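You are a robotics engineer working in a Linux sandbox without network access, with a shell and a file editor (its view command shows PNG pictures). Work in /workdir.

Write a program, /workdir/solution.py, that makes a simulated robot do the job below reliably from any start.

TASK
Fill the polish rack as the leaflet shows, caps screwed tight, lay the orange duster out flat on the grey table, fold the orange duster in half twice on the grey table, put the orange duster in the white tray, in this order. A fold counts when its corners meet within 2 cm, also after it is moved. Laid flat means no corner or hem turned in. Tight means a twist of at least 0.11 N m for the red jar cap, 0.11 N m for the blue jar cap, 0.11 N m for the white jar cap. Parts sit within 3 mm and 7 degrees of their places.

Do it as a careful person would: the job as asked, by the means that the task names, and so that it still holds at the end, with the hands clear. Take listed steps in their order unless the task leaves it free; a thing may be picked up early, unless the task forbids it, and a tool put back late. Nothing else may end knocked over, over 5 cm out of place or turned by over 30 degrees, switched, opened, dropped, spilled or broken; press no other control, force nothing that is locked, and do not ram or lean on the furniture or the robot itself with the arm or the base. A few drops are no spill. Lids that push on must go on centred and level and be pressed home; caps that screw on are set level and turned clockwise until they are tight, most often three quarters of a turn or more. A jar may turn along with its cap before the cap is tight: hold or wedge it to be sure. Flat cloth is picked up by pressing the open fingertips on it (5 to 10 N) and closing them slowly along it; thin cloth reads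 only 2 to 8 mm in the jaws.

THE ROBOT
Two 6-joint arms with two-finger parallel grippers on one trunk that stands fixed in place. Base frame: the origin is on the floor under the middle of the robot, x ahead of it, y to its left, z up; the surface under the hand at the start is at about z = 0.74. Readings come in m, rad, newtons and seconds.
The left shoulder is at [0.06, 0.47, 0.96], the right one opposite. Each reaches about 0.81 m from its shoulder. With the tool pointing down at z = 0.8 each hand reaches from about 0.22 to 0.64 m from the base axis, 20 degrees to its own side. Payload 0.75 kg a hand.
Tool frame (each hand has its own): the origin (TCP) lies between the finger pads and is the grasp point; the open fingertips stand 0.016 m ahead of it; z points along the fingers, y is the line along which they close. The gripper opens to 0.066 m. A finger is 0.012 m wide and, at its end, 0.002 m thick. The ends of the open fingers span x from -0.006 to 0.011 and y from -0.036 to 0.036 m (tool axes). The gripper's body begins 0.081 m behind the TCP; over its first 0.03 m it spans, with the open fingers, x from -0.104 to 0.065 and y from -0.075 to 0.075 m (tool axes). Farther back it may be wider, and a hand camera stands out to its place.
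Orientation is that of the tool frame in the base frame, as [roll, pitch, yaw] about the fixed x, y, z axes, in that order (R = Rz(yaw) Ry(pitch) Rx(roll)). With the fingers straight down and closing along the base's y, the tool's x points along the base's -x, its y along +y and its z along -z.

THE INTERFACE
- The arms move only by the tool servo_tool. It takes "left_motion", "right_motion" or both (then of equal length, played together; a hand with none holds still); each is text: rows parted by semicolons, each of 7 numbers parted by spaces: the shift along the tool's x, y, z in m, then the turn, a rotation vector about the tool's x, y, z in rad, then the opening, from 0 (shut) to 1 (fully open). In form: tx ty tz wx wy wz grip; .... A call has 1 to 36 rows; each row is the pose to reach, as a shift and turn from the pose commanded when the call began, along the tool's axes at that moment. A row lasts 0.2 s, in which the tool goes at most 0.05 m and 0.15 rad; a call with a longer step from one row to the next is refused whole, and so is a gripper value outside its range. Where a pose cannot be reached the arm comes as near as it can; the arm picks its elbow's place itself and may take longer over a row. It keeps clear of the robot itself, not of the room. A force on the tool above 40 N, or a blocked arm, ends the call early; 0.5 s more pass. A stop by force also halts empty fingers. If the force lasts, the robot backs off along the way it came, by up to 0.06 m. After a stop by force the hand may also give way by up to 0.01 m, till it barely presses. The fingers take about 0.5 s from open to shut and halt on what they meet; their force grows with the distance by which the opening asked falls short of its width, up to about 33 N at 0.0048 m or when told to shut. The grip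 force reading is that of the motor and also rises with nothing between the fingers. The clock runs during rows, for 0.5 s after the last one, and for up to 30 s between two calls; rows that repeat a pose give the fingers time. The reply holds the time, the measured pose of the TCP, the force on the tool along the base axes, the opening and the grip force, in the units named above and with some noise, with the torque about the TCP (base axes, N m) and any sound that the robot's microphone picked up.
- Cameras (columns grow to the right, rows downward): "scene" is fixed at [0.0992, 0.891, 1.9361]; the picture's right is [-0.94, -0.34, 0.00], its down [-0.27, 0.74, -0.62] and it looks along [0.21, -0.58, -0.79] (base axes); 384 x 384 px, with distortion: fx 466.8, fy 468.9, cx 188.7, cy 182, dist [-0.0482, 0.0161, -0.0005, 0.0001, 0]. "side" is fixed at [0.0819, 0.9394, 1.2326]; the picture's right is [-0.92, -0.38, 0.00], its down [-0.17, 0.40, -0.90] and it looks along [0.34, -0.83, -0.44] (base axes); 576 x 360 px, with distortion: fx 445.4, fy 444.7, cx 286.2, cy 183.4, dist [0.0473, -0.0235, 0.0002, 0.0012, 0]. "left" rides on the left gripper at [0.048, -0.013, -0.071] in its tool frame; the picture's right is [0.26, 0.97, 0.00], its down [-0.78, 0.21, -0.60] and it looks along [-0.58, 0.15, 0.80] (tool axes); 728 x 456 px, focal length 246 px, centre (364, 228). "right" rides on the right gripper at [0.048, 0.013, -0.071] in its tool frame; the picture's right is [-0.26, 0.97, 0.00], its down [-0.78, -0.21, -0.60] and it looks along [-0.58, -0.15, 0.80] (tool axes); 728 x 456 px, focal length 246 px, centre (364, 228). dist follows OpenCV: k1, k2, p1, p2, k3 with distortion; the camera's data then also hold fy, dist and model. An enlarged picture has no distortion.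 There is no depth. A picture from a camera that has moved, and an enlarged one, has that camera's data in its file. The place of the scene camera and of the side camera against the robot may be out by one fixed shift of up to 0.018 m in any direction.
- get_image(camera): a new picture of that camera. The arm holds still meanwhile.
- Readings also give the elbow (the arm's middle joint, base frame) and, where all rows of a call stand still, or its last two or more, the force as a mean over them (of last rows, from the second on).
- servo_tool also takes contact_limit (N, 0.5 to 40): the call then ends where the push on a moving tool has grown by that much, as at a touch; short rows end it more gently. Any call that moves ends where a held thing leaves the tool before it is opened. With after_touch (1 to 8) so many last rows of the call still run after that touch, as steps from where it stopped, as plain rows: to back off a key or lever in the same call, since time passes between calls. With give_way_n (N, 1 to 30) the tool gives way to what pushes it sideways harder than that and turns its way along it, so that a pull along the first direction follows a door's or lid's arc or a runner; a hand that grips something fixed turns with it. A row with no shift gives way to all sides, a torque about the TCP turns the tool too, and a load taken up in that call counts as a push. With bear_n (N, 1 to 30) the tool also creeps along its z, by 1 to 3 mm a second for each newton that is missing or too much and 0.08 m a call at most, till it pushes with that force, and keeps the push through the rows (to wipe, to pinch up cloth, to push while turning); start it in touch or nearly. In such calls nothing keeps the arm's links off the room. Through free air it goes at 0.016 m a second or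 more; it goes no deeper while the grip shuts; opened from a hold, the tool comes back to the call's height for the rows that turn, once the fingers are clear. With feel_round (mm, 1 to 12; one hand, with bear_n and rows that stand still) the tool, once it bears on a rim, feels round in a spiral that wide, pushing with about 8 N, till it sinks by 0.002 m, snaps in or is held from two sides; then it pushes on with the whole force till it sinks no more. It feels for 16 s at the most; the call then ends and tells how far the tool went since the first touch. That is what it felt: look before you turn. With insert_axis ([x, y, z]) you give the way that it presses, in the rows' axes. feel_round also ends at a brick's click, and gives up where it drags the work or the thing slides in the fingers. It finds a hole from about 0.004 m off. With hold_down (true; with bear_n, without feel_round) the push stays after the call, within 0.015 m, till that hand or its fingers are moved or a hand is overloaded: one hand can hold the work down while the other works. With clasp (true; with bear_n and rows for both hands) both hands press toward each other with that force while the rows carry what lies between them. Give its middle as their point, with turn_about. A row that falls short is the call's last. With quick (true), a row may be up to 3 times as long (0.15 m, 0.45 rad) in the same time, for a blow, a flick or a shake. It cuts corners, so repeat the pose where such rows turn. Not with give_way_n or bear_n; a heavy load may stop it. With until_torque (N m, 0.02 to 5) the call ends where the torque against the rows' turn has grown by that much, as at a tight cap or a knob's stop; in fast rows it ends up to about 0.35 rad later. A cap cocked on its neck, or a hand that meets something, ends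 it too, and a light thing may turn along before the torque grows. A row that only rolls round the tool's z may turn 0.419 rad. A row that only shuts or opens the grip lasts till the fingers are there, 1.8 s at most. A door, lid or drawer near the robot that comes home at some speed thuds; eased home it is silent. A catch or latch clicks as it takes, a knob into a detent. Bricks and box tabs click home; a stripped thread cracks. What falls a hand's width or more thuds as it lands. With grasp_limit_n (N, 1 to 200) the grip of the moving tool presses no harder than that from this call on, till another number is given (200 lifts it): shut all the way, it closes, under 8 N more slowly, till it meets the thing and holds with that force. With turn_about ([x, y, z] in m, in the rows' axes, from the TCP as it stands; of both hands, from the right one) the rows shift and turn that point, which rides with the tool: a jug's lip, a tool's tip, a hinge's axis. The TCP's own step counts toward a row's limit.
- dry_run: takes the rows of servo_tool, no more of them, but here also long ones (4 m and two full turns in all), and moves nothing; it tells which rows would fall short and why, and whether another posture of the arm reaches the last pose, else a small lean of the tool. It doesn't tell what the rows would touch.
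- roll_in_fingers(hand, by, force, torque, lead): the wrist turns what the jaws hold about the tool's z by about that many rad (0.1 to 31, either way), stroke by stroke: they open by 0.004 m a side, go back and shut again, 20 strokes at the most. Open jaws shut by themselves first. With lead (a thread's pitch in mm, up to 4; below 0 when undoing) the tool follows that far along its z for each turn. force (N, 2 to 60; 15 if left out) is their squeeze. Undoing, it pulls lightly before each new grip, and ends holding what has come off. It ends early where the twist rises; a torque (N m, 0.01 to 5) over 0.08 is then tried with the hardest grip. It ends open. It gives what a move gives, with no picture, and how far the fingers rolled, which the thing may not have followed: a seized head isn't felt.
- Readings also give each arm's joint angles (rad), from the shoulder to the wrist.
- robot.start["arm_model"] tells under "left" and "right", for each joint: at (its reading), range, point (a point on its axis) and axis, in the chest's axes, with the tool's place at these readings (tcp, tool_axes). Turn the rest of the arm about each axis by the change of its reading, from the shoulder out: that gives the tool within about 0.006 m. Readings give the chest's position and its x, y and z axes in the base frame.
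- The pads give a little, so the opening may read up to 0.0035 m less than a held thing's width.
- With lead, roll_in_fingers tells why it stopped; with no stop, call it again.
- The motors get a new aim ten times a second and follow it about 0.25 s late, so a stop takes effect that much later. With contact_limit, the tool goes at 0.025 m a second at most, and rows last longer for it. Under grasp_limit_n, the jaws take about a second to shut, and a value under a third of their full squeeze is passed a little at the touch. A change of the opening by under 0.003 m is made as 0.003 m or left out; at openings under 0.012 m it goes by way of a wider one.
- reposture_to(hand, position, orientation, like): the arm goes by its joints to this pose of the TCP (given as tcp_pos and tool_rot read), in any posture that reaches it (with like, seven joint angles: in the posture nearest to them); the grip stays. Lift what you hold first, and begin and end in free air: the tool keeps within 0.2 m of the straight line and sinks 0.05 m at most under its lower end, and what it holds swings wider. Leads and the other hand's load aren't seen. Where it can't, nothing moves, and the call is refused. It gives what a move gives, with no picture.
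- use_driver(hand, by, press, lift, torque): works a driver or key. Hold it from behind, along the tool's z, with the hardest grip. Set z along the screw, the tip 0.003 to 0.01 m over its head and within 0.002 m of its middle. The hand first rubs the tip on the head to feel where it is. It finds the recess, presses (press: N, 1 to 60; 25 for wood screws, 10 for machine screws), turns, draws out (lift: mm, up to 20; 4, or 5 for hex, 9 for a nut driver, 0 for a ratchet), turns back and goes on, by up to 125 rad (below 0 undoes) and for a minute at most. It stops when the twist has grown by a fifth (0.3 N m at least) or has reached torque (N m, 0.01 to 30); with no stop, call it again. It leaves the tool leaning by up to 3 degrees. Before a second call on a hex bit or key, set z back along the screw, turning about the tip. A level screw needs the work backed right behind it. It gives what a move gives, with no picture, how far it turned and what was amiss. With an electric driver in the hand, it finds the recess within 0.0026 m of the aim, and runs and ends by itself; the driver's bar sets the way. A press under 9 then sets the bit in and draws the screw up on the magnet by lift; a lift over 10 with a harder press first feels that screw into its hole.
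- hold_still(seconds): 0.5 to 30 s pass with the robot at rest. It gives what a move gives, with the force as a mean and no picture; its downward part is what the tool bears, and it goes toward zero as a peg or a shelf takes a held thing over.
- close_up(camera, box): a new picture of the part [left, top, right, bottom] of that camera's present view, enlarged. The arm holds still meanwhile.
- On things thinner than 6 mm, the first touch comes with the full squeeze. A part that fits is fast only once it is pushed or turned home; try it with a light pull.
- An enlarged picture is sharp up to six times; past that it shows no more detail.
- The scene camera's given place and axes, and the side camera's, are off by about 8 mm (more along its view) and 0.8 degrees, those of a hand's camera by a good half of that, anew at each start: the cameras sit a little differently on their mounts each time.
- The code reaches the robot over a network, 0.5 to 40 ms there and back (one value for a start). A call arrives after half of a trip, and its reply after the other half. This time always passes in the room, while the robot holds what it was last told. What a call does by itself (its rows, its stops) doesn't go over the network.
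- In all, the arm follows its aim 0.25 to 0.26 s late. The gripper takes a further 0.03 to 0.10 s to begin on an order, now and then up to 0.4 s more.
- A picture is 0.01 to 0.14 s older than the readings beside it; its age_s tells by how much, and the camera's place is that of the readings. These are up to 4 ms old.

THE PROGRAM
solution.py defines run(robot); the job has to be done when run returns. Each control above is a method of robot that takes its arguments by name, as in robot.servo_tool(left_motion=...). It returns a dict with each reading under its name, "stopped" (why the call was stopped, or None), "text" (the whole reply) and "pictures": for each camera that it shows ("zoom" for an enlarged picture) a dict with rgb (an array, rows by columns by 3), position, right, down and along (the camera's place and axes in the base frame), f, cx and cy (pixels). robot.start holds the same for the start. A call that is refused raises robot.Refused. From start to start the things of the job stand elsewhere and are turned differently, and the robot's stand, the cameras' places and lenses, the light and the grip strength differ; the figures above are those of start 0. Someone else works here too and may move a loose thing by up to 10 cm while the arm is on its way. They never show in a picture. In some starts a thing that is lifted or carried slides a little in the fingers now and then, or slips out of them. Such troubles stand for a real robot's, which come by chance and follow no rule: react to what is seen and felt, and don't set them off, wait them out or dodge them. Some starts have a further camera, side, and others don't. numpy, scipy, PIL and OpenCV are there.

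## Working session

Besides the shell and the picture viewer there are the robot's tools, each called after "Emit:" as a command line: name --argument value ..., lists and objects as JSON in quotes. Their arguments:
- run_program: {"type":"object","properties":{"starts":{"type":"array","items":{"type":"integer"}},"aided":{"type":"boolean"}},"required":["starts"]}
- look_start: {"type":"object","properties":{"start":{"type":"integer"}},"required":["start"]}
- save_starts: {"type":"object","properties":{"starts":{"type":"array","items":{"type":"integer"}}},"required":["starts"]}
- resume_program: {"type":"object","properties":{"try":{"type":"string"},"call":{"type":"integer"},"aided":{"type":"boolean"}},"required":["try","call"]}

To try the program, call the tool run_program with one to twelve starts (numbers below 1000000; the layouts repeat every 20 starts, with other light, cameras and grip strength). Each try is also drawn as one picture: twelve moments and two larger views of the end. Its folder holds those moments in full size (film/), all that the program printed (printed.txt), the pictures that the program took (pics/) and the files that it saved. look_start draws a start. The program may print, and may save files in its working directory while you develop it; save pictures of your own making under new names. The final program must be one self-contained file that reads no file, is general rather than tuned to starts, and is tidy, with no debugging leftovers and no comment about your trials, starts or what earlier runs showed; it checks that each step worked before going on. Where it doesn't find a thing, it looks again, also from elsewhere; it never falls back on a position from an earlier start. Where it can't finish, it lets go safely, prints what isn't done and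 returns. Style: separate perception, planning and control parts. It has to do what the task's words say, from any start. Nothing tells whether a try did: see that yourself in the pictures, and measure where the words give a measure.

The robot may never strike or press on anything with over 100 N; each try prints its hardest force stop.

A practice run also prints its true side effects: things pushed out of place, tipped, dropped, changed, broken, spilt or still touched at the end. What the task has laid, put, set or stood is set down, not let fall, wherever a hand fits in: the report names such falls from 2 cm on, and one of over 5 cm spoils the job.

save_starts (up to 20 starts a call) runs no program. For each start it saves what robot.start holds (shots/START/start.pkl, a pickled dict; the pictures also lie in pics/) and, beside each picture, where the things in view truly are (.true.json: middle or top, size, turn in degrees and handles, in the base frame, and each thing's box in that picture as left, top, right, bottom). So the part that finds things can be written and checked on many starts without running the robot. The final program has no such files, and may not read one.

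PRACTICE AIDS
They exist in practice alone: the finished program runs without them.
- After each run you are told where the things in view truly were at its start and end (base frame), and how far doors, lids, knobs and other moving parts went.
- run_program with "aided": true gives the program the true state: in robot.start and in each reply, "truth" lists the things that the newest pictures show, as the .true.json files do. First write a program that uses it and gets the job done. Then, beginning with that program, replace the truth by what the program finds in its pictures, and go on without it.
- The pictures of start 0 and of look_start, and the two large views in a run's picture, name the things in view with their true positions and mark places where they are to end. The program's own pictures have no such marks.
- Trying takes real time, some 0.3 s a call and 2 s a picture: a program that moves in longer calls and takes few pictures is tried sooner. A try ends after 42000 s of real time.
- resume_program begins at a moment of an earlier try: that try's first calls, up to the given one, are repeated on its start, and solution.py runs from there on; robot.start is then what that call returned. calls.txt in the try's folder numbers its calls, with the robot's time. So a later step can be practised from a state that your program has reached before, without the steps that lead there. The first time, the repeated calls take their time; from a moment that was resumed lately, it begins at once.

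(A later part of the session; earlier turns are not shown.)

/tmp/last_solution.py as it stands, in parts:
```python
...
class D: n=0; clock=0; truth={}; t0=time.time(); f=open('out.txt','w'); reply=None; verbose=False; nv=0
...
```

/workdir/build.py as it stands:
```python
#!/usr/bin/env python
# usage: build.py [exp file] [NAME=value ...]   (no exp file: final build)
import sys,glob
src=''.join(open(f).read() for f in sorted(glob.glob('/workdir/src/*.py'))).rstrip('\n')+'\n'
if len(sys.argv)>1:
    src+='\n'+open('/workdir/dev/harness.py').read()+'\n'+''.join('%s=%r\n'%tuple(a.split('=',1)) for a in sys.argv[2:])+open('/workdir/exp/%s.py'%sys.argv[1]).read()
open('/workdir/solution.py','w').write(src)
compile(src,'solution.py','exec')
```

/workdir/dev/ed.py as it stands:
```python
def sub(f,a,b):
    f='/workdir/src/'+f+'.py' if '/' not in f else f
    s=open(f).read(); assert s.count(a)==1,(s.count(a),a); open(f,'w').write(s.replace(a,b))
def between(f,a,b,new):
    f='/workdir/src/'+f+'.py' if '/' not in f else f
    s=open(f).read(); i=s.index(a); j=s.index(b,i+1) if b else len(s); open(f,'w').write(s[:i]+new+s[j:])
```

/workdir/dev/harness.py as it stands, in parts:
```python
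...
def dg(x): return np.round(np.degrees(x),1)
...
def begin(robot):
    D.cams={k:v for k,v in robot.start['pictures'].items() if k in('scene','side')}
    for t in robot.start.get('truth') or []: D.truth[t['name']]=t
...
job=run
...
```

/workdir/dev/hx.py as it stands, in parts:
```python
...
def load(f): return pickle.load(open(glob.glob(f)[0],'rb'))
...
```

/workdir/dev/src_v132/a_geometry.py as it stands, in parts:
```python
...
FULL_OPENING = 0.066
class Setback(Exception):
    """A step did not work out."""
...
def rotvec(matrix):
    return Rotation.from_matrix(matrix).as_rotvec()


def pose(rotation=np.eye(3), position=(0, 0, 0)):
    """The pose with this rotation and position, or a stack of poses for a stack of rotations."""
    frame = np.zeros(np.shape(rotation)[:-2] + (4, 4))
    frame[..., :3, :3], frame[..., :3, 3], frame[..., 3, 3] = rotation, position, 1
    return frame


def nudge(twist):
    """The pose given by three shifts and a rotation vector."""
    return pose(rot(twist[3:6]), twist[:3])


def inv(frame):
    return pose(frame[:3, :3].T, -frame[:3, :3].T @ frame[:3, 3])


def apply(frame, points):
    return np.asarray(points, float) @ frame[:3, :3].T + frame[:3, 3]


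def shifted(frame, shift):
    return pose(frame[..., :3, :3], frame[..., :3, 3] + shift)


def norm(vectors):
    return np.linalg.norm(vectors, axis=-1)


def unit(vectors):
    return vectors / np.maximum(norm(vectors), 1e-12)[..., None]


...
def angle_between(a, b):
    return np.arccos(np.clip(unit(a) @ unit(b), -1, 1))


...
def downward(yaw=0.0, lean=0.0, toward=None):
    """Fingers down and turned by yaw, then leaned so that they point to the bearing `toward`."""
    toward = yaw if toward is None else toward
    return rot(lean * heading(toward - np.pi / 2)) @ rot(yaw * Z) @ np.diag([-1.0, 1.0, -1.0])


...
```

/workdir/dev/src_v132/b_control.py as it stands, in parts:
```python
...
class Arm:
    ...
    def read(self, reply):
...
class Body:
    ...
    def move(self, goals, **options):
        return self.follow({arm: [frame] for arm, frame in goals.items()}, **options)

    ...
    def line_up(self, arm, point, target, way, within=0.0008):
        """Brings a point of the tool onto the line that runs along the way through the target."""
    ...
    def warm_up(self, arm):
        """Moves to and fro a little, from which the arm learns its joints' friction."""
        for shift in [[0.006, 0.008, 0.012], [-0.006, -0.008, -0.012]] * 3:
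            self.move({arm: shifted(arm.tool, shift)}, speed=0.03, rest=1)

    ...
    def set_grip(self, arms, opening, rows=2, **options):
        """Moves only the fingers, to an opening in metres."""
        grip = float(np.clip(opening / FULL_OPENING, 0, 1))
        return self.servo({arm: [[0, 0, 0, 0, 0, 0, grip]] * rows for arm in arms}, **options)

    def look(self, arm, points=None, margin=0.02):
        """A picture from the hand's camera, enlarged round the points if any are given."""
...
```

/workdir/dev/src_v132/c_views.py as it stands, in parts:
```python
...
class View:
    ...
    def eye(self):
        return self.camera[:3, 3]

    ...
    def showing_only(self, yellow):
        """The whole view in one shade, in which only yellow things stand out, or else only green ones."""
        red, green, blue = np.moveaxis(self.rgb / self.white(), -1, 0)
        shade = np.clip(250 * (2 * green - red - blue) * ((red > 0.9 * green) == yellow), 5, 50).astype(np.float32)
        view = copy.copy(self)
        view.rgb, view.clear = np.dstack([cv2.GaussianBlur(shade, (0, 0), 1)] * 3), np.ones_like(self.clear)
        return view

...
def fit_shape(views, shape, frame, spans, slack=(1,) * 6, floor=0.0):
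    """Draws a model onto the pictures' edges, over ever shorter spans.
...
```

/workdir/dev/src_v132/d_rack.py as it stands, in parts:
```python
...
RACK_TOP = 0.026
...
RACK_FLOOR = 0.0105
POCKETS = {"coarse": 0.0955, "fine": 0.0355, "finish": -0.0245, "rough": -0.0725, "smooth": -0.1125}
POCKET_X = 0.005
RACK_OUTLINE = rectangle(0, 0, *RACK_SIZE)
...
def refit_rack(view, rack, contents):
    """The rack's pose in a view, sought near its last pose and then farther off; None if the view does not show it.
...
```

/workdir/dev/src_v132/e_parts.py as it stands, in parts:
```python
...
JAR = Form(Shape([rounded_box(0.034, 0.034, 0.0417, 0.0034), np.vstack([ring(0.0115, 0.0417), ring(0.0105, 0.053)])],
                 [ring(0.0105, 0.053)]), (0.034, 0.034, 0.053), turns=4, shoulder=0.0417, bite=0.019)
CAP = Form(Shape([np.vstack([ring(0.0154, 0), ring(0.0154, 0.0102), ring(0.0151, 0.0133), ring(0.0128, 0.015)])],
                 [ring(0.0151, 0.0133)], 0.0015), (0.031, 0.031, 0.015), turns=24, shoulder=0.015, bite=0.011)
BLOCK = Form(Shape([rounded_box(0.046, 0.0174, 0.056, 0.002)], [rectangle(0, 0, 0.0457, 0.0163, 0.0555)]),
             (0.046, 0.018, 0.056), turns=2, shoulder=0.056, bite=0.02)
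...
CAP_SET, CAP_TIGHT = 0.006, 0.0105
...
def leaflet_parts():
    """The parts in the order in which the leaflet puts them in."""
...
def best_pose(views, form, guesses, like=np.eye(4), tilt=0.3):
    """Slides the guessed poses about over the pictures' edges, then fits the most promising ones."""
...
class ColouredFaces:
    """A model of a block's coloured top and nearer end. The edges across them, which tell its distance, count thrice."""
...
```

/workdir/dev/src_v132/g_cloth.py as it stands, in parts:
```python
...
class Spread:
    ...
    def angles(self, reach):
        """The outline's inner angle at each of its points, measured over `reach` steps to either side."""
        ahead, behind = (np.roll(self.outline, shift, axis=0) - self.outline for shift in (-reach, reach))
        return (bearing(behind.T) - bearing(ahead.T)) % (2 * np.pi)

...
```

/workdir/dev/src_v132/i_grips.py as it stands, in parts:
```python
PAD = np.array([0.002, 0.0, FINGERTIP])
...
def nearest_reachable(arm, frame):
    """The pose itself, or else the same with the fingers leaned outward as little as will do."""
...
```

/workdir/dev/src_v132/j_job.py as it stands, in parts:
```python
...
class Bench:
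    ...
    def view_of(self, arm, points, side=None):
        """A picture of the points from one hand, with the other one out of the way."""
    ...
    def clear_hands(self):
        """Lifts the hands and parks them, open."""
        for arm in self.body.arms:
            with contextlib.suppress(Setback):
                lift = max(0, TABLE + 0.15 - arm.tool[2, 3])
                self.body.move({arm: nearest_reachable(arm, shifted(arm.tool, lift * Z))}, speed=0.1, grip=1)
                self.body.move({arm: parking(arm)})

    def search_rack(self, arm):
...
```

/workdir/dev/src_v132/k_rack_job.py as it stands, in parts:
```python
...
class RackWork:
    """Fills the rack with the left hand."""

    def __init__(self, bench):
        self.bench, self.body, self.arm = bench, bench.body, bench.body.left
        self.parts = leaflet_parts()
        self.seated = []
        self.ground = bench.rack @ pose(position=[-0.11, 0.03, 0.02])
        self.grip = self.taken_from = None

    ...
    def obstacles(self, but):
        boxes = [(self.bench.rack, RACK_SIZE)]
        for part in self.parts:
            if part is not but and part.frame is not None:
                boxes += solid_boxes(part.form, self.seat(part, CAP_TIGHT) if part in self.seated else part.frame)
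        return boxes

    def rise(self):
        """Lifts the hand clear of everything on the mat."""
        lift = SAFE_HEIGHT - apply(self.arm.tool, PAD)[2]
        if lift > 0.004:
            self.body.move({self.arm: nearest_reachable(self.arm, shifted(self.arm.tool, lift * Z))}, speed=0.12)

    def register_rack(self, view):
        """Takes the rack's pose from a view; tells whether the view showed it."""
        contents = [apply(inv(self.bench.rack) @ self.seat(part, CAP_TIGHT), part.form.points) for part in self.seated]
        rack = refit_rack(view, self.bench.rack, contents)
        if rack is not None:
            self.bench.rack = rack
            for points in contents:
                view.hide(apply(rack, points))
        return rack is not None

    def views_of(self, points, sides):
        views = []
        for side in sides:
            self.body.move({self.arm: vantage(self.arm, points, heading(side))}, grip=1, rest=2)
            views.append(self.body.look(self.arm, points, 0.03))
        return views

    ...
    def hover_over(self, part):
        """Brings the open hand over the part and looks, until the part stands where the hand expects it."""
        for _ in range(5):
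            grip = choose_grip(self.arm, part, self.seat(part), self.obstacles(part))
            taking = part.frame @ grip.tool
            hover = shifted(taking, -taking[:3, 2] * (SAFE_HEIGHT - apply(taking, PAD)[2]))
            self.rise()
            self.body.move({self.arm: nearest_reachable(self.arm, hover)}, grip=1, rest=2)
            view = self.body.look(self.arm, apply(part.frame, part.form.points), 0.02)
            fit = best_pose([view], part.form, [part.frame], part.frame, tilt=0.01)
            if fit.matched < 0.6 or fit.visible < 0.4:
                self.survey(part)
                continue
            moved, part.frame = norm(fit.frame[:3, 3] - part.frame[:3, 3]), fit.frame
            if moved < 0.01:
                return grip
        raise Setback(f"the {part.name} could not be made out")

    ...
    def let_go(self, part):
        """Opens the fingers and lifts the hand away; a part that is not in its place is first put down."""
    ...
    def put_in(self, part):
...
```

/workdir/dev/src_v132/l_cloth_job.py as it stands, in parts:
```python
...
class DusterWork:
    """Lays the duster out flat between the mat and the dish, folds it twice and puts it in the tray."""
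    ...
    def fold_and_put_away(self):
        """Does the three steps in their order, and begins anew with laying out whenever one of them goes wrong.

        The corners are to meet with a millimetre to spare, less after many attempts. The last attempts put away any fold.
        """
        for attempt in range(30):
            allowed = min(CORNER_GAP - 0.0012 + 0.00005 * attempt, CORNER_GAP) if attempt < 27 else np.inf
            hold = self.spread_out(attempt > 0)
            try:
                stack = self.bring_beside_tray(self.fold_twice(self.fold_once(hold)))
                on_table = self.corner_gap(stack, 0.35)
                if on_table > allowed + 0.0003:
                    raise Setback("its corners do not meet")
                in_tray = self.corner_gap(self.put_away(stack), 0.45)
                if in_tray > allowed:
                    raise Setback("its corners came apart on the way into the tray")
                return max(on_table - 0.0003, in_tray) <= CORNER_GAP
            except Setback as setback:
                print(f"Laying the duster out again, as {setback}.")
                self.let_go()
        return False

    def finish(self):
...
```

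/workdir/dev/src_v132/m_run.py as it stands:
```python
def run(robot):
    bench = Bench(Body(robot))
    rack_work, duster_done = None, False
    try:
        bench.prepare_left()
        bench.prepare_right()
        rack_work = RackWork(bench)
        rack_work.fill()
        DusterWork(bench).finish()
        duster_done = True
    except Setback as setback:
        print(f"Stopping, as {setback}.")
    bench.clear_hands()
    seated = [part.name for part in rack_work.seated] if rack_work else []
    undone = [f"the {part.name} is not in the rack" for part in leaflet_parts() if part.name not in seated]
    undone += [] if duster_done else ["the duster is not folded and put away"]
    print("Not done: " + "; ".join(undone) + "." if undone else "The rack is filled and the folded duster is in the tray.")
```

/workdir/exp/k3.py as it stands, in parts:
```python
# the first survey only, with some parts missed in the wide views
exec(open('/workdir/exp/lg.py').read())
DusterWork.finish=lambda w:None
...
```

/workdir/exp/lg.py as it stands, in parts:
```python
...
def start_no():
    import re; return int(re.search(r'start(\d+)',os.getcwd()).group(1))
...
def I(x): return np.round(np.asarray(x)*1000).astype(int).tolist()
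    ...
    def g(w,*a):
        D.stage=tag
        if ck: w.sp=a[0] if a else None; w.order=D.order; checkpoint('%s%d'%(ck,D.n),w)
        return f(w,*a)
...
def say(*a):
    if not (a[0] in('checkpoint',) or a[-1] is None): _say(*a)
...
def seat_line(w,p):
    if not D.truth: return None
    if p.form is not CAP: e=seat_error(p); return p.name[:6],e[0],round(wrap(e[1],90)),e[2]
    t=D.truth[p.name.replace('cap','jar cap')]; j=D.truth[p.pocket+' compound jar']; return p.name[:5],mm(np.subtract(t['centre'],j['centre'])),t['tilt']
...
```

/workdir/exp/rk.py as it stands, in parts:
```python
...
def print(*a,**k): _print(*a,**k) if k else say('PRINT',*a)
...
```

View /workdir/view/m.png

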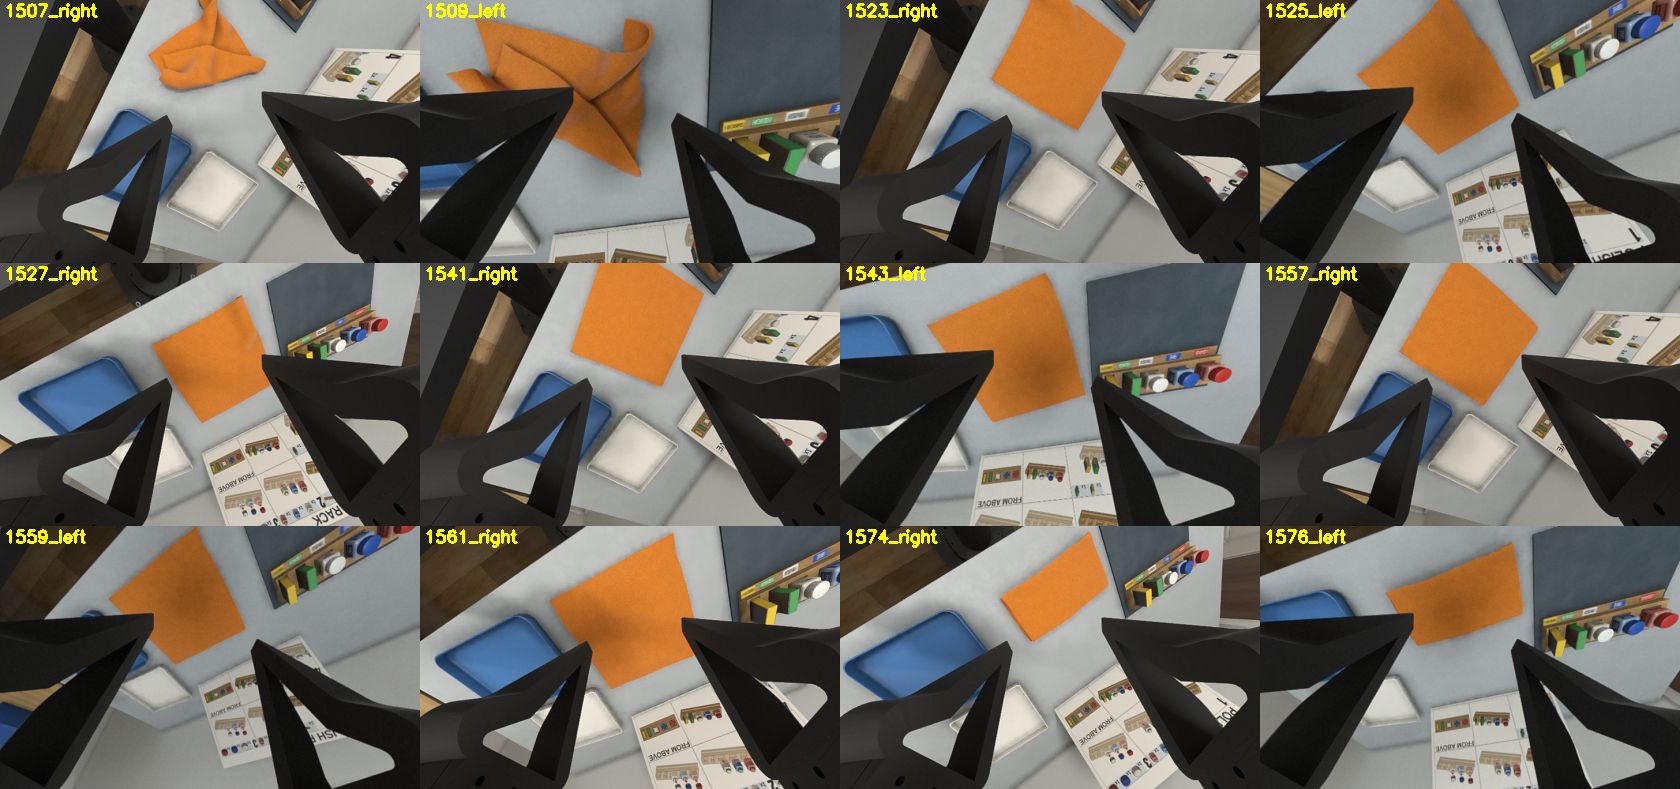

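```bash
cd /workdir && python3 - <<'E'
exec(open('dev/ed.py').read())
between('e_parts','def fit_in_seat(view, part, seat):','def rests_on_table','''def fit_near_seat(view, part, seat, tips=(0, -0.12, 0.12, -0.24, 0.24)):
    """The best fit of a part in or just over its seat, where it may be tipped across the rack by one of these angles."""
    shape, spans = part.form.shape, (0.003, 0.002, 0.0012)
    if part.form is BLOCK:
        view, shape, spans = view.showing_only(yellow=part.tint[0] > 0), ColouredFaces, ColouredFaces.spans
    starts = [seat @ nudge([0, 0, rise, 0, tip, 0]) for tip in tips for rise in (0, 0.005, 0.01)]
    floor = seat[2, 3] - 1 if part.form is CAP else seat[2, 3] + RACK_TOP - RACK_FLOOR + 0.002
    return max((fit_shape([view], shape, start, spans, (0.003, 0.003, 0.02, 0.05, 0.05, 0.1), floor) for start in starts),
               key=lambda fit: fit.merit - 0.3 * angle_between(fit.frame[:3, 2], Z))


def fit_in_seat(view, part, seat):
    """The pose of a part that stands upright in or just over its seat, or None if the view shows no such part."""
    fit = fit_near_seat(view, part, seat, tips=(0,))
    if fit.matched < 0.62 or fit.visible < 0.3 or norm((inv(seat) @ fit.frame)[:2, 3]) > 0.004:
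        return None
    return fit.frame


''')
E
cat > dev/h15.py <<'E'
from t80 import *
from multiprocessing import Pool
d='/workdir/runs/132_start670'; L,rack0=hx.load(d+'/left.pkl'); P8=leaflet_parts()
def seat(rack,p): return rack@pose(position=[POCKET_X,POCKETS[p.pocket],RACK_FLOOR+(JAR.size[2]-CAP_TIGHT if p.form is CAP else 0)])
cont=[apply(seat(np.eye(4),q),q.form.points) for q in P8]
def one(n):
    f=d+'/pics/%d_left.png'%n; r=refit_rack(view(f,L),rack0,cont)
    if r is None: return n,'no rack'
    out=[n]
    for p in P8[6:]:
        S=seat(r,p); fit=fit_near_seat(view(f,L),p,S); D=inv(S)@fit.frame
        out.append('top %s rot %s m%.2f v%.2f |'%(((apply(D,.056*Z)-.056*Z)*1000).round(1),np.degrees(rotvec(D[:3,:3])).round(),fit.matched,fit.visible))
    return out
for o in Pool(12).map(one,(457,505,520,548,1145,1396,1415,1439,1525,1559,1576,1584)): print(*o)
E
cd dev && time OMP_NUM_THREADS=1 python3 h15.py; cat ../src/d_rack.py | sed -n 1,50p; grep -n "def nudge" -A4 ../src/a_geometry.py
```

```text
457 top [ 0.8  0.5 -2.6] rot [-0.  1.  1.] m0.73 v1.00 | top [-0.1  0.7 -2.2] rot [ 0. -0.  0.] m0.88 v1.00 |
505 top [ 0.6 -0.6 -0.8] rot [0. 1. 1.] m0.71 v1.00 | top [-2.  -1.7  2.6] rot [ 1. -1.  1.] m0.69 v1.00 |
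520 top [-0.9 -2.   1.9] rot [ 1. -1.  2.] m0.68 v1.00 | top [-6.6 -3.6  8.4] rot [ 3. -6.  2.] m0.65 v1.00 |
548 top [-0.  -0.7  0.3] rot [-0.  1.  1.] m0.85 v1.00 | top [-1.4 -0.   1.3] rot [-0. -1. -0.] m0.64 v1.00 |
1145 top [ 2.3 -0.5 -6.3] rot [0. 1. 1.] m0.66 v1.00 | top [-0.8 -0.4 -3.6] rot [ 0. -0.  1.] m0.68 v1.00 |
1396 top [ 0.2 -2.3  0.2] rot [1. 0. 0.] m0.64 v1.00 | top [-3.9 -2.9  3.9] rot [ 2. -5.  0.] m0.65 v1.00 |
1415 top [-0.6 -2.4  1.4] rot [ 2. -0.  0.] m0.73 v1.00 | top [-5.2 -3.1  6.2] rot [ 3. -5.  0.] m0.71 v1.00 |
1439 top [-1.9 -0.7  2. ] rot [ 0. -1.  1.] m0.77 v1.00 | top [-0.1  1.  -0.6] rot [-1. -0.  1.] m0.65 v1.00 |
1525 top [-0.3 -1.2  0.5] rot [ 1. -0.  2.] m0.69 v1.00 | top [-2.3 -1.9  3.3] rot [ 1. -1.  2.] m0.71 v1.00 |
1559 top [-0.3 -2.3  1.1] rot [ 1. -0.  0.] m0.72 v1.00 | top [ 7.3 -4.4  2.9] rot [ 4.  8. -1.] m0.57 v1.00 |
1576 top [ 1.6 -0.8 -4.8] rot [0. 1. 0.] m0.70 v1.00 | top [ 9.5 -2.1 -2. ] rot [ 2. 12.  1.] m0.55 v1.00 |
1584 no rack
# ======================================================================================
# Perception: the rack, which also serves to calibrate the arms
# ======================================================================================

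# The rack's frame lies on the mat, with x pointing away from the labels.
RACK_TOP = 0.026
RACK_SIZE = (0.082, 0.256, RACK_TOP)
RACK_FLOOR = 0.0105
POCKETS = {"coarse": 0.0955, "fine": 0.0355, "finish": -0.0245, "rough": -0.0725, "smooth": -0.1125}
POCKET_X = 0.005
RACK_OUTLINE = rectangle(0, 0, *RACK_SIZE)
RACK_MOUTHS = [rectangle(POCKET_X, y, *((0.0392, 0.0392) if y > -0.05 else (0.0512, 0.0232)), RACK_TOP)
               for y in POCKETS.values()]
RACK_LABELS = [rectangle(-0.032, y, 0.014, 0.032, 0.0085) for y in POCKETS.values()]
RACK_BODY = np.vstack([rectangle(0.009, 0, 0.064, 0.256, z) for z in (RACK_TOP, 0)])
RACK_LEDGE = np.vstack([rectangle(-0.032, 0, 0.018, 0.256, z) for z in (0.008, 0)])
RACK_MARKS = np.vstack([RACK_BODY[:4], RACK_LABELS[0][:1], RACK_LABELS[-1][:1]])
# Where its sides are in shade the rack's upper edges stand out against the mat, elsewhere its whole outline does.
RACK_SHAPES = [Shape([], [RACK_BODY[:4], *RACK_MOUTHS, *RACK_LABELS], 0.003),
               Shape([RACK_BODY, RACK_LEDGE], RACK_MOUTHS + RACK_LABELS, 0.003)]
RACK = Pattern("rack", RACK_SIZE, RACK_SHAPES[0], RACK_MARKS, 1,
               lambda red, green, blue: np.clip(5 * (red - blue) / (red + blue), 0, 1))


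def rack_pose(x, y, yaw):
    return pose(rot(yaw * Z), [x, y, MAT])


def refit_rack(view, rack, contents):
    """The rack's pose in a view, sought near its last pose and then farther off; None if the view does not show it.

    `contents` are clouds of points, in the rack's frame, round the things that hide parts of it.
    """
    def fitted(guess):
        masked = copy.copy(view)
        masked.clear = view.clear.copy()
        for points in contents:
            masked.hide(apply(guess, points))
        return max((fit_shape([masked], shape, guess, (0.005, 0.003, 0.002, 0.0012), (0.02, 0.02, 0.02, 0.01, 0.01, 0.1))
                    for shape in RACK_SHAPES), key=lambda fit: fit.matched)

    fits = [fitted(rack)]
    if fits[0].matched < 0.62:
        turned = [rack @ pose(rot(yaw * Z)) for yaw in np.radians(np.arange(-12, 13, 3))]
        fits += [fitted(shifted(*match)) for match in RACK.slide(view, rack @ pose(position=RACK_TOP * Z), 0.02, turned)[:2]]
    fits = [fit for fit in fits if fit.visible > 0.12]
    if all(fit.matched < 0.5 for fit in fits):
        fits = [fit for fit in [fitted(RACK.guesses(view, at_height(rack[:3, 3], MAT), 0.14)[0])] if fit.visible > 0.45]
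    best = max(fits, key=lambda fit: fit.matched, default=Fit(rack))
    return best.frame if best.matched >= 0.5 else None
49:def nudge(twist):
50-    """The pose given by three shifts and a rotation vector."""
51-    return pose(rot(twist[3:6]), twist[:3])
52-
53-
real	0m8.226s
user	0m15.366s
sys	0m0.379s
```

```bash
cd /workdir && python3 - <<'E'
exec(open('dev/ed.py').read())
sub('k_rack_job','''            fit = best_pose([view], part.form, [part.frame], part.frame, tilt=0.01)
''','''            if part.form is BLOCK and norm((part.frame - self.seat(part))[:2, 3]) < 0.015:
                fit = fit_near_seat(view, part, self.seat(part))
            else:
                fit = best_pose([view], part.form, [part.frame], part.frame, tilt=0.01)
''')
sub('k_rack_job','''        for part in self.parts:
            self.put_in(part)
''','''        for part in self.parts:
            self.put_in(part)

    def still_sits(self, block):
        """Whether the block's top shows where it belongs, from above or else from one side."""
        for side in (None, -X, -Y):
            if not self.register_rack(self.bench.view_of(self.arm, apply(self.bench.rack, RACK_OUTLINE), side)):
                self.bench.search_rack(self.arm)
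            seat = self.seat(block)
            view = self.body.look(self.arm, apply(seat, BLOCK.points), 0.015)
            fit = fit_near_seat(view, block, seat)
            block.frame = fit.frame if fit.matched > 0.62 else block.frame
            top, due = (apply(frame, BLOCK.size[2] * Z) for frame in (fit.frame, seat))
            if fit.matched > 0.62 and norm(np.cross(top - due, unit(due - view.eye))) < 0.003:
                return True
        return False

    def mend(self):
        """Sets any of the blocks, which stand nearest to the duster, in anew if it is askew; tells whether one was."""
        self.bench.clear_hands()
        askew = [part for part in self.seated if part.form is BLOCK and not self.still_sits(part)]
        for block in askew:
            self.seated.remove(block)
            self.put_in(block)
        return bool(askew)

''')
sub('l_cloth_job','''    def __init__(self, bench):
        self.bench, self.body = bench, bench.body
''','''    def __init__(self, bench, rack_work):
        self.bench, self.body, self.rack_work = bench, bench.body, rack_work
''')
sub('l_cloth_job','''                return max(on_table''','''                if self.rack_work.mend():
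                    raise Setback("the rack, which comes first, had to be put right")
                return max(on_table''')
sub('m_run','DusterWork(bench).finish()','DusterWork(bench, rack_work).finish()')
E
tail -5 src/k_rack_job.py | cat -A | cut -c1-60; python3 dev/lint.py
cat > exp/k4.py <<'E'
# blocks only; they are then tipped on purpose and mended
exec(open('/workdir/exp/lg.py').read())
MINUTES=11.5; rng=np.random.default_rng(start_no())
_fn=fit_near_seat
def fit_near_seat(view,p,seat,**k):
    f=_fn(view,p,seat,**k)
    if not k:
        top,due=(apply(F,.056*Z) for F in (f.frame,seat)); say('  near',p.name[:6],I(top-due),'stray %.1f m%.2f v%.2f'%(1000*norm(np.cross(top-due,unit(due-view.eye))),f.matched,f.visible),dg(rotvec((inv(seat)@f.frame)[:3,:3])))
    return f
def tip(w,p):
    b,a=w.body,w.arm; g=w.hover_over(p); T=p.frame@g.tool
    b.move({a:shifted(T,.025*Z)},speed=.1,grip=.03/FULL_OPENING); b.line_up(a,PAD,apply(T,PAD),T[:3,2],.0015); b.move({a:T},speed=.04,rest=1); b.set_grip([a],0,grasp_limit_n=200)
    s=rng.choice([1,1,-1]); th=rng.uniform(.2,.4); S=w.seat(p); M=S@nudge([s*rng.uniform(-.002,.002),0,.023*th+.001,rng.uniform(0,.1),s*th,0])@inv(S)
    b.move({a:shifted(M@T,.006*Z)},speed=.02,turn_rate=.2,rest=1,pressing=True); b.move({a:shifted(M@T,-.003*Z)},speed=.02,rest=1,pressing=True); w.let_go(p); b.look(a); say('TIPPED',s,round(th,2),seat_line(w,p))
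def fill(w):
    w.body.move({w.arm: nearest_reachable(w.arm, pose(downward(), apply(w.bench.rack, [-0.02, 0, 0.12])))}); w.body.warm_up(w.arm)
    for p in w.parts[6:]: w.put_in(p)
    for side in (None,-X,-Y):
        say('side',side,w.register_rack(w.bench.view_of(w.arm,apply(w.bench.rack,RACK_OUTLINE),side)))
        for p in w.parts[6:]: fit_near_seat(w.body.look(w.arm,apply(w.seat(p),BLOCK.points),.015),p,w.seat(p))
    for _ in range(9):
        p=w.parts[7]; tip(w,p)
        if seat_line(w,p)[-1]>2: say('MEND',w.mend(),[seat_line(w,p) for p in w.parts[6:]])
RackWork.fill=fill
DusterWork.finish=lambda w:None
def main(robot):
    begin(robot)
    try: job(robot)
    except Cap: say('cap')
_run=run
def run(robot):
    _run(robot); raise RuntimeError('practice script, not the solution')
E
./build.py k4; sync
```

```text
        for block in askew:$
            self.seated.remove(block)$
            self.put_in(block)$
        return bool(askew)$
$
undefined set()
unused set()
unused methods []
unknown methods {'likeness'}
lines 2585 longest 156
```

Emit:
run_program --starts '[658,661,670,672,646,669,674,667]' --aided true

```text
start 658: the program crashed; ended at 292 s after 184 calls; force stops 0; side effects: none; picture: runs/133_start658/film.png
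truly, at the start (base frame, m): coarse compound jar middle [0.485, 0.348, 0.773], turned -90.0 degrees; fine compound jar middle [0.485, 0.286, 0.773], turned -90.0 degrees; finish compound jar middle [0.495, 0.43, 0.773], turned 155.0 degrees; rough sanding block middle [0.45, 0.193, 0.774], turned -90.0 degrees; smooth sanding block middle [0.45, 0.239, 0.774], turned -90.0 degrees; red jar cap middle [0.415, 0.286, 0.753], turned 90.0 degrees; blue jar cap middle [0.361, 0.345, 0.751], turned -148.0 degrees; white jar cap middle [0.415, 0.348, 0.753], turned 90.0 degrees; orange duster middle [0.432, -0.251, 0.764], its own corners [[0.448, -0.234, 0.747], [0.498, -0.319, 0.75], [0.486, -0.222, 0.789], [0.353, -0.131, 0.782]], 31% lying open; grey table top [0.648, -0.005, 0.74], turned -90.0 degrees; linen tray top [0.71, -0.387, 0.744], turned -87.0 degrees; blue dish middle [0.459, -0.26, 0.755], turned -97.0 degrees; white tray middle [0.71, -0.387, 0.752], turned -87.0 degrees; hard rubber board middle [0.51, 0.305, 0.743], turned -90.0 degrees
truly, at the end (base frame, m): coarse compound jar middle [0.485, 0.348, 0.773], turned -90.0 degrees; fine compound jar middle [0.485, 0.286, 0.773], turned -90.0 degrees; finish compound jar middle [0.495, 0.43, 0.773], turned 155.0 degrees; rough sanding block middle [0.583, 0.235, 0.784], turned -91.0 degrees; smooth sanding block middle [0.583, 0.195, 0.784], turned -90.0 degrees; red jar cap middle [0.415, 0.286, 0.753], turned 90.0 degrees; blue jar cap middle [0.361, 0.345, 0.751], turned -148.0 degrees; white jar cap middle [0.415, 0.348, 0.753], turned 90.0 degrees; orange duster middle [0.432, -0.251, 0.764], its own corners [[0.448, -0.234, 0.747], [0.498, -0.319, 0.75], [0.486, -0.222, 0.789], [0.353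, -0.131, 0.782]], 31% lying open; grey table top [0.648, -0.005, 0.74], turned -90.0 degrees; linen tray top [0.71, -0.387, 0.744], turned -87.0 degrees; hard rubber board middle [0.51, 0.305, 0.743], turned -90.0 degrees
Traceback (most recent call last):
  File "solution.py", line 2695, in run
    _run(robot); raise RuntimeError('practice script, not the solution')
                 ^^^^^^^^^^^^^^^^^^^^^^^^^^^^^^^^^^^^^^^^^^^^^^^^^^^^^^^
RuntimeError: practice script, not the solution

start 661: the program crashed; ended at 430 s after 323 calls; force stops 0; side effects: none; picture: runs/133_start661/film.png
truly, at the start (base frame, m): coarse compound jar middle [0.435, 0.398, 0.773], turned -90.0 degrees; fine compound jar middle [0.435, 0.336, 0.773], turned -90.0 degrees; finish compound jar middle [0.373, 0.519, 0.769], turned 89.0 degrees; rough sanding block middle [0.4, 0.243, 0.774], turned -90.0 degrees; smooth sanding block middle [0.4, 0.289, 0.774], turned -90.0 degrees; red jar cap middle [0.365, 0.336, 0.753], turned 90.0 degrees; blue jar cap middle [0.452, 0.461, 0.753], turned -164.0 degrees; white jar cap middle [0.365, 0.398, 0.753], turned 90.0 degrees; orange duster middle [0.371, -0.273, 0.764], its own corners [[0.386, -0.255, 0.747], [0.439, -0.339, 0.75], [0.423, -0.242, 0.789], [0.288, -0.155, 0.782]], 31% lying open; grey table top [0.598, 0.045, 0.74], turned -90.0 degrees; linen tray top [0.649, -0.305, 0.744], turned -82.0 degrees; blue dish middle [0.398, -0.281, 0.755], turned -95.0 degrees; hard rubber board middle [0.46, 0.355, 0.743], turned -90.0 degrees; beech polish rack middle [0.53, 0.355, 0.759], turned -90.0 degrees
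truly, at the end (base frame, m): coarse compound jar middle [0.435, 0.398, 0.773], turned -90.0 degrees; fine compound jar middle [0.435, 0.336, 0.773], turned -90.0 degrees; finish compound jar middle [0.373, 0.519, 0.769], turned 90.0 degrees; rough sanding block middle [0.532, 0.287, 0.784], turned -90.0 degrees; smooth sanding block middle [0.532, 0.248, 0.784], turned -90.0 degrees; red jar cap middle [0.365, 0.336, 0.753], turned 90.0 degrees; blue jar cap middle [0.452, 0.461, 0.753], turned -164.0 degrees; white jar cap middle [0.365, 0.398, 0.753], turned 90.0 degrees; orange duster middle [0.371, -0.273, 0.764], its own corners [[0.386, -0.255, 0.747], [0.439, -0.339, 0.75], [0.423, -0.242, 0.789], [0.288, -0.155, 0.782]], 31% lying open; grey table top [0.598, 0.045, 0.74], turned -90.0 degrees; linen tray top [0.649, -0.305, 0.744], turned -82.0 degrees; hard rubber board middle [0.46, 0.355, 0.743], turned -90.0 degrees; blue dish middle [0.398, -0.281, 0.755], turned -95.0 degrees; beech polish rack middle [0.528, 0.359, 0.759], turned -90.0 degrees
Traceback (most recent call last):
  File "solution.py", line 2695, in run
    _run(robot); raise RuntimeError('practice script, not the solution')
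                 ^^^^^^^^^^^^^^^^^^^^^^^^^^^^^^^^^^^^^^^^^^^^^^^^^^^^^^^
RuntimeError: practice script, not the solution

start 670: the program crashed; ended at 240 s after 161 calls; force stops 0; side effects: none; picture: runs/133_start670/film.png
truly, at the start (base frame, m): coarse compound jar middle [0.435, 0.398, 0.773], turned -90.0 degrees; fine compound jar middle [0.435, 0.336, 0.773], turned -90.0 degrees; finish compound jar middle [0.435, 0.46, 0.773], turned -90.0 degrees; rough sanding block middle [0.4, 0.243, 0.774], turned -90.0 degrees; smooth sanding block middle [0.4, 0.289, 0.774], turned -90.0 degrees; red jar cap middle [0.365, 0.336, 0.753], turned 90.0 degrees; blue jar cap middle [0.366, 0.486, 0.753], turned 161.0 degrees; white jar cap middle [0.365, 0.398, 0.753], turned 90.0 degrees; orange duster middle [0.376, -0.31, 0.764], its own corners [[0.39, -0.293, 0.747], [0.445, -0.376, 0.75], [0.427, -0.279, 0.789], [0.291, -0.194, 0.782]], 32% lying open; grey table top [0.598, 0.045, 0.74], turned -90.0 degrees; linen tray top [0.659, -0.33, 0.744], turned -84.0 degrees; blue dish middle [0.403, -0.319, 0.755], turned -94.0 degrees
truly, at the end (base frame, m): coarse compound jar middle [0.435, 0.398, 0.773], turned -90.0 degrees; fine compound jar middle [0.435, 0.336, 0.773], turned -90.0 degrees; finish compound jar middle [0.435, 0.46, 0.773], turned -90.0 degrees; rough sanding block middle [0.533, 0.287, 0.784], turned -90.0 degrees; smooth sanding block middle [0.533, 0.247, 0.784], turned -91.0 degrees; red jar cap middle [0.365, 0.336, 0.753], turned 90.0 degrees; blue jar cap middle [0.366, 0.486, 0.753], turned 161.0 degrees; white jar cap middle [0.365, 0.398, 0.753], turned 90.0 degrees; orange duster middle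 [0.376, -0.31, 0.764], its own corners [[0.39, -0.293, 0.747], [0.445, -0.376, 0.75], [0.427, -0.279, 0.789], [0.291, -0.194, 0.782]], 32% lying open; grey table top [0.598, 0.045, 0.74], turned -90.0 degrees; linen tray top [0.659, -0.33, 0.744], turned -84.0 degrees; blue dish middle [0.403, -0.319, 0.755], turned -94.0 degrees; hard rubber board middle [0.46, 0.355, 0.743], turned -90.0 degrees; beech polish rack middle [0.529, 0.359, 0.759], turned -90.0 degrees
Traceback (most recent call last):
  File "solution.py", line 2695, in run
    _run(robot); raise RuntimeError('practice script, not the solution')
                 ^^^^^^^^^^^^^^^^^^^^^^^^^^^^^^^^^^^^^^^^^^^^^^^^^^^^^^^
RuntimeError: practice script, not the solution

start 672: the program crashed; ended at 309 s after 202 calls; force stops 0; side effects: none; picture: runs/133_start672/film.png
truly, at the start (base frame, m): coarse compound jar middle [0.435, 0.298, 0.773], turned -90.0 degrees; fine compound jar middle [0.435, 0.236, 0.773], turned -90.0 degrees; finish compound jar middle [0.308, 0.334, 0.77], turned 165.0 degrees; rough sanding block middle [0.4, 0.143, 0.774], turned -90.0 degrees; smooth sanding block middle [0.317, 0.408, 0.768], turned -57.0 degrees; red jar cap middle [0.365, 0.236, 0.753], turned 90.0 degrees; blue jar cap middle [0.379, 0.411, 0.751], turned -79.0 degrees; white jar cap middle [0.365, 0.298, 0.753], turned 90.0 degrees; orange duster middle [0.384, -0.404, 0.764], its own corners [[0.398, -0.385, 0.747], [0.457, -0.465, 0.75], [0.434, -0.369, 0.789], [0.293, -0.292, 0.782]], 31% lying open; grey table top [0.598, -0.055, 0.74], turned -90.0 degrees; linen tray top [0.657, -0.419, 0.744], turned -97.0 degrees; blue dish middle [0.412, -0.41, 0.755], turned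 -91.0 degrees; hard rubber board middle [0.46, 0.255, 0.743], turned -90.0 degrees; beech polish rack middle [0.53, 0.255, 0.759], turned -90.0 degrees
truly, at the end (base frame, m): coarse compound jar middle [0.435, 0.298, 0.773], turned -90.0 degrees; fine compound jar middle [0.394, 0.184, 0.773], turned -93.0 degrees; finish compound jar middle [0.308, 0.334, 0.77], turned 166.0 degrees; rough sanding block middle [0.532, 0.189, 0.784], turned -91.0 degrees; smooth sanding block middle [0.533, 0.15, 0.784], turned -91.0 degrees; red jar cap middle [0.365, 0.236, 0.753], turned 90.0 degrees; blue jar cap middle [0.379, 0.411, 0.751], turned -78.0 degrees; white jar cap middle [0.365, 0.298, 0.753], turned 90.0 degrees; orange duster middle [0.384, -0.404, 0.764], its own corners [[0.398, -0.385, 0.747], [0.457, -0.465, 0.75], [0.434, -0.369, 0.789], [0.293, -0.292, 0.782]], 31% lying open; grey table top [0.598, -0.055, 0.74], turned -90.0 degrees; linen tray top [0.657, -0.419, 0.744], turned -97.0 degrees; blue dish middle [0.412, -0.41, 0.755], turned -91.0 degrees
Traceback (most recent call last):
  File "solution.py", line 2695, in run
    _run(robot); raise RuntimeError('practice script, not the solution')
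                 ^^^^^^^^^^^^^^^^^^^^^^^^^^^^^^^^^^^^^^^^^^^^^^^^^^^^^^^
RuntimeError: practice script, not the solution

start 646: the program crashed; ended at 262 s after 174 calls; force stops 0; side effects: none; picture: runs/133_start646/film.png
truly, at the start (base frame, m): coarse compound jar middle [0.472, 0.376, 0.773], turned 147.0 degrees; fine compound jar middle [0.485, 0.286, 0.773], turned -90.0 degrees; finish compound jar middle [0.472, 0.439, 0.773], turned 147.0 degrees; rough sanding block middle [0.45, 0.193, 0.774], turned -90.0 degrees; smooth sanding block middle [0.45, 0.239, 0.774], turned -90.0 degrees; red jar cap middle [0.415, 0.286, 0.753], turned 90.0 degrees; blue jar cap middle [0.367, 0.413, 0.752], turned 105.0 degrees; white jar cap middle [0.415, 0.348, 0.753], turned 90.0 degrees; orange duster middle [0.406, -0.215, 0.764], its own corners [[0.421, -0.197, 0.747], [0.477, -0.278, 0.75], [0.457, -0.182, 0.789], [0.319, -0.1, 0.782]], 32% lying open; grey table top [0.648, -0.005, 0.74], turned -90.0 degrees; linen tray top [0.699, -0.365, 0.744], turned -104.0 degrees; blue dish middle [0.434, -0.222, 0.755], turned -92.0 degrees; hard rubber board middle [0.51, 0.305, 0.743], turned -90.0 degrees; beech polish rack middle [0.58, 0.305, 0.759], turned -90.0 degrees
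truly, at the end (base frame, m): coarse compound jar middle [0.472, 0.376, 0.773], turned 147.0 degrees; fine compound jar middle [0.485, 0.286, 0.773], turned -90.0 degrees; finish compound jar middle [0.472, 0.439, 0.773], turned 147.0 degrees; rough sanding block middle [0.585, 0.234, 0.784], turned -90.0 degrees; smooth sanding block middle [0.585, 0.194, 0.784], turned -90.0 degrees; red jar cap middle [0.415, 0.286, 0.753], turned 90.0 degrees; blue jar cap middle [0.367, 0.413, 0.752], turned 105.0 degrees; white jar cap middle [0.415, 0.348, 0.753], turned 90.0 degrees; orange duster middle [0.406, -0.215, 0.764], its own corners [[0.421, -0.197, 0.747], [0.477, -0.278, 0.75], [0.457, -0.182, 0.789], [0.319, -0.1, 0.782]], 32% lying open; grey table top [0.648, -0.005, 0.74], turned -90.0 degrees; linen tray top [0.699, -0.365, 0.744], turned -104.0 degrees
Traceback (most recent call last):
  File "solution.py", line 2695, in run
    _run(robot); raise RuntimeError('practice script, not the solution')
                 ^^^^^^^^^^^^^^^^^^^^^^^^^^^^^^^^^^^^^^^^^^^^^^^^^^^^^^^
RuntimeError: practice script, not the solution

start 669: the program crashed; ended at 277 s after 183 calls; force stops 0; side effects: none; picture: runs/133_start669/film.png
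truly, at the start (base frame, m): coarse compound jar middle [0.485, 0.348, 0.773], turned -90.0 degrees; fine compound jar middle [0.485, 0.286, 0.773], turned -90.0 degrees; finish compound jar middle [0.485, 0.41, 0.773], turned -90.0 degrees; rough sanding block middle [0.45, 0.193, 0.774], turned -90.0 degrees; smooth sanding block middle [0.361, 0.422, 0.768], turned 2.0 degrees; red jar cap middle [0.415, 0.286, 0.753], turned 90.0 degrees; blue jar cap middle [0.424, 0.406, 0.753], turned -122.0 degrees; white jar cap middle [0.415, 0.348, 0.753], turned 90.0 degrees; orange duster middle [0.411, -0.347, 0.764], its own corners [[0.425, -0.328, 0.747], [0.483, -0.409, 0.75], [0.461, -0.313, 0.789], [0.321, -0.235, 0.782]], 32% lying open; grey table top [0.648, -0.005, 0.74], turned -90.0 degrees; linen tray top [0.708, -0.369, 0.744], turned -101.0 degrees; hard rubber board middle [0.51, 0.305, 0.743], turned -90.0 degrees; beech polish rack middle [0.58, 0.305, 0.759], turned -90.0 degrees
truly, at the end (base frame, m): coarse compound jar middle [0.485, 0.348, 0.773], turned -90.0 degrees; fine compound jar middle [0.485, 0.286, 0.773], turned -90.0 degrees; finish compound jar middle [0.485, 0.41, 0.773], turned -90.0 degrees; rough sanding block middle [0.582, 0.234, 0.784], turned -91.0 degrees; smooth sanding block middle [0.581, 0.195, 0.784], turned 89.0 degrees; red jar cap middle [0.415, 0.286, 0.753], turned 90.0 degrees; blue jar cap middle [0.424, 0.406, 0.753], turned -122.0 degrees; white jar cap middle [0.415, 0.348, 0.753], turned 90.0 degrees; orange duster middle [0.411, -0.347, 0.764], its own corners [[0.425, -0.328, 0.747], [0.483, -0.409, 0.75], [0.461, -0.313, 0.789], [0.321, -0.235, 0.782]], 32% lying open; grey table top [0.648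, -0.005, 0.74], turned -90.0 degrees; linen tray top [0.708, -0.369, 0.744], turned -101.0 degrees; blue dish middle [0.439, -0.354, 0.755], turned -91.0 degrees
Traceback (most recent call last):
  File "solution.py", line 2695, in run
    _run(robot); raise RuntimeError('practice script, not the solution')
                 ^^^^^^^^^^^^^^^^^^^^^^^^^^^^^^^^^^^^^^^^^^^^^^^^^^^^^^^
RuntimeError: practice script, not the solution

start 674: the program crashed; ended at 326 s after 226 calls; force stops 0; side effects: none; picture: runs/133_start674/film.png
truly, at the start (base frame, m): coarse compound jar middle [0.435, 0.298, 0.773], turned -90.0 degrees; fine compound jar middle [0.435, 0.236, 0.773], turned -90.0 degrees; finish compound jar middle [0.375, 0.415, 0.77], turned -27.0 degrees; rough sanding block middle [0.4, 0.143, 0.774], turned -90.0 degrees; smooth sanding block middle [0.4, 0.189, 0.774], turned -90.0 degrees; red jar cap middle [0.365, 0.236, 0.753], turned 90.0 degrees; blue jar cap middle [0.316, 0.41, 0.751], turned 109.0 degrees; white jar cap middle [0.365, 0.298, 0.753], turned 90.0 degrees; orange duster middle [0.372, -0.37, 0.764], its own corners [[0.384, -0.35, 0.747], [0.448, -0.427, 0.75], [0.42, -0.332, 0.789], [0.274, -0.264, 0.782]], 32% lying open; grey table top [0.598, -0.055, 0.74], turned -90.0 degrees; linen tray top [0.648, -0.439, 0.744], turned -82.0 degrees; hard rubber board middle [0.46, 0.255, 0.743], turned -90.0 degrees; beech polish rack middle [0.53, 0.255, 0.759], turned -90.0 degrees; blue dish middle [0.4, -0.375, 0.755], turned -87.0 degrees
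truly, at the end (base frame, m): coarse compound jar middle [0.435, 0.298, 0.773], turned -90.0 degrees; fine compound jar middle [0.435, 0.236, 0.773], turned -90.0 degrees; finish compound jar middle [0.375, 0.415, 0.77], turned -26.0 degrees; rough sanding block middle [0.537, 0.187, 0.784], turned -89.0 degrees; smooth sanding block middle [0.538, 0.147, 0.784], turned -89.0 degrees; red jar cap middle [0.365, 0.236, 0.753], turned 90.0 degrees; blue jar cap middle [0.316, 0.41, 0.751], turned 109.0 degrees; white jar cap middle [0.365, 0.298, 0.753], turned 90.0 degrees; orange duster middle [0.372, -0.37, 0.764], its own corners [[0.384, -0.35, 0.747], [0.448, -0.427, 0.75], [0.42, -0.332, 0.789], [0.274, -0.264, 0.782]], 32% lying open; grey table top [0.598, -0.055, 0.74], turned -90.0 degrees; linen tray top [0.648, -0.439, 0.744], turned -82.0 degrees; blue dish middle [0.4, -0.375, 0.755], turned -87.0 degrees
Traceback (most recent call last):
  File "solution.py", line 2695, in run
    _run(robot); raise RuntimeError('practice script, not the solution')
                 ^^^^^^^^^^^^^^^^^^^^^^^^^^^^^^^^^^^^^^^^^^^^^^^^^^^^^^^
RuntimeError: practice script, not the solution

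start 667: the program crashed; ended at 245 s after 167 calls; force stops 0; side effects: none; picture: runs/133_start667/film.png
truly, at the start (base frame, m): coarse compound jar middle [0.485, 0.348, 0.773], turned -90.0 degrees; fine compound jar middle [0.485, 0.286, 0.773], turned -90.0 degrees; finish compound jar middle [0.492, 0.459, 0.771], turned 99.0 degrees; rough sanding block middle [0.45, 0.193, 0.774], turned -90.0 degrees; smooth sanding block middle [0.45, 0.239, 0.774], turned -90.0 degrees; red jar cap middle [0.415, 0.286, 0.753], turned 90.0 degrees; blue jar cap middle [0.406, 0.444, 0.753], turned -120.0 degrees; white jar cap middle [0.43, 0.389, 0.753], turned -86.0 degrees; orange duster middle [0.408, -0.352, 0.764], its own corners [[0.422, -0.334, 0.747], [0.479, -0.415, 0.75], [0.459, -0.319, 0.789], [0.319, -0.239, 0.782]], 32% lying open; grey table top [0.648, -0.005, 0.74], turned -90.0 degrees; linen tray top [0.708, -0.382, 0.744], turned -71.0 degrees; hard rubber board middle [0.51, 0.305, 0.743], turned -90.0 degrees; blue dish middle [0.435, -0.36, 0.755], turned -92.0 degrees; beech polish rack middle [0.58, 0.305, 0.759], turned -90.0 degrees
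truly, at the end (base frame, m): coarse compound jar middle [0.485, 0.348, 0.773], turned -90.0 degrees; fine compound jar middle [0.485, 0.286, 0.773], turned -90.0 degrees; finish compound jar middle [0.492, 0.459, 0.771], turned 98.0 degrees; rough sanding block middle [0.585, 0.237, 0.784], turned -90.0 degrees; smooth sanding block middle [0.584, 0.197, 0.784], turned -90.0 degrees; red jar cap middle [0.415, 0.286, 0.753], turned 90.0 degrees; blue jar cap middle [0.406, 0.444, 0.753], turned -120.0 degrees; white jar cap middle [0.43, 0.389, 0.753], turned -86.0 degrees; orange duster middle [0.408, -0.352, 0.764], its own corners [[0.422, -0.334, 0.747], [0.479, -0.415, 0.75], [0.459, -0.319, 0.789], [0.319, -0.239, 0.782]], 32% lying open; grey table top [0.648, -0.005, 0.74], turned -90.0 degrees; linen tray top [0.708, -0.382, 0.744], turned -71.0 degrees; blue dish middle [0.435, -0.36, 0.755], turned -92.0 degrees
Traceback (most recent call last):
  File "solution.py", line 2695, in run
    _run(robot); raise RuntimeError('practice script, not the solution')
                 ^^^^^^^^^^^^^^^^^^^^^^^^^^^^^^^^^^^^^^^^^^^^^^^^^^^^^^^
RuntimeError: practice script, not the solution
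```

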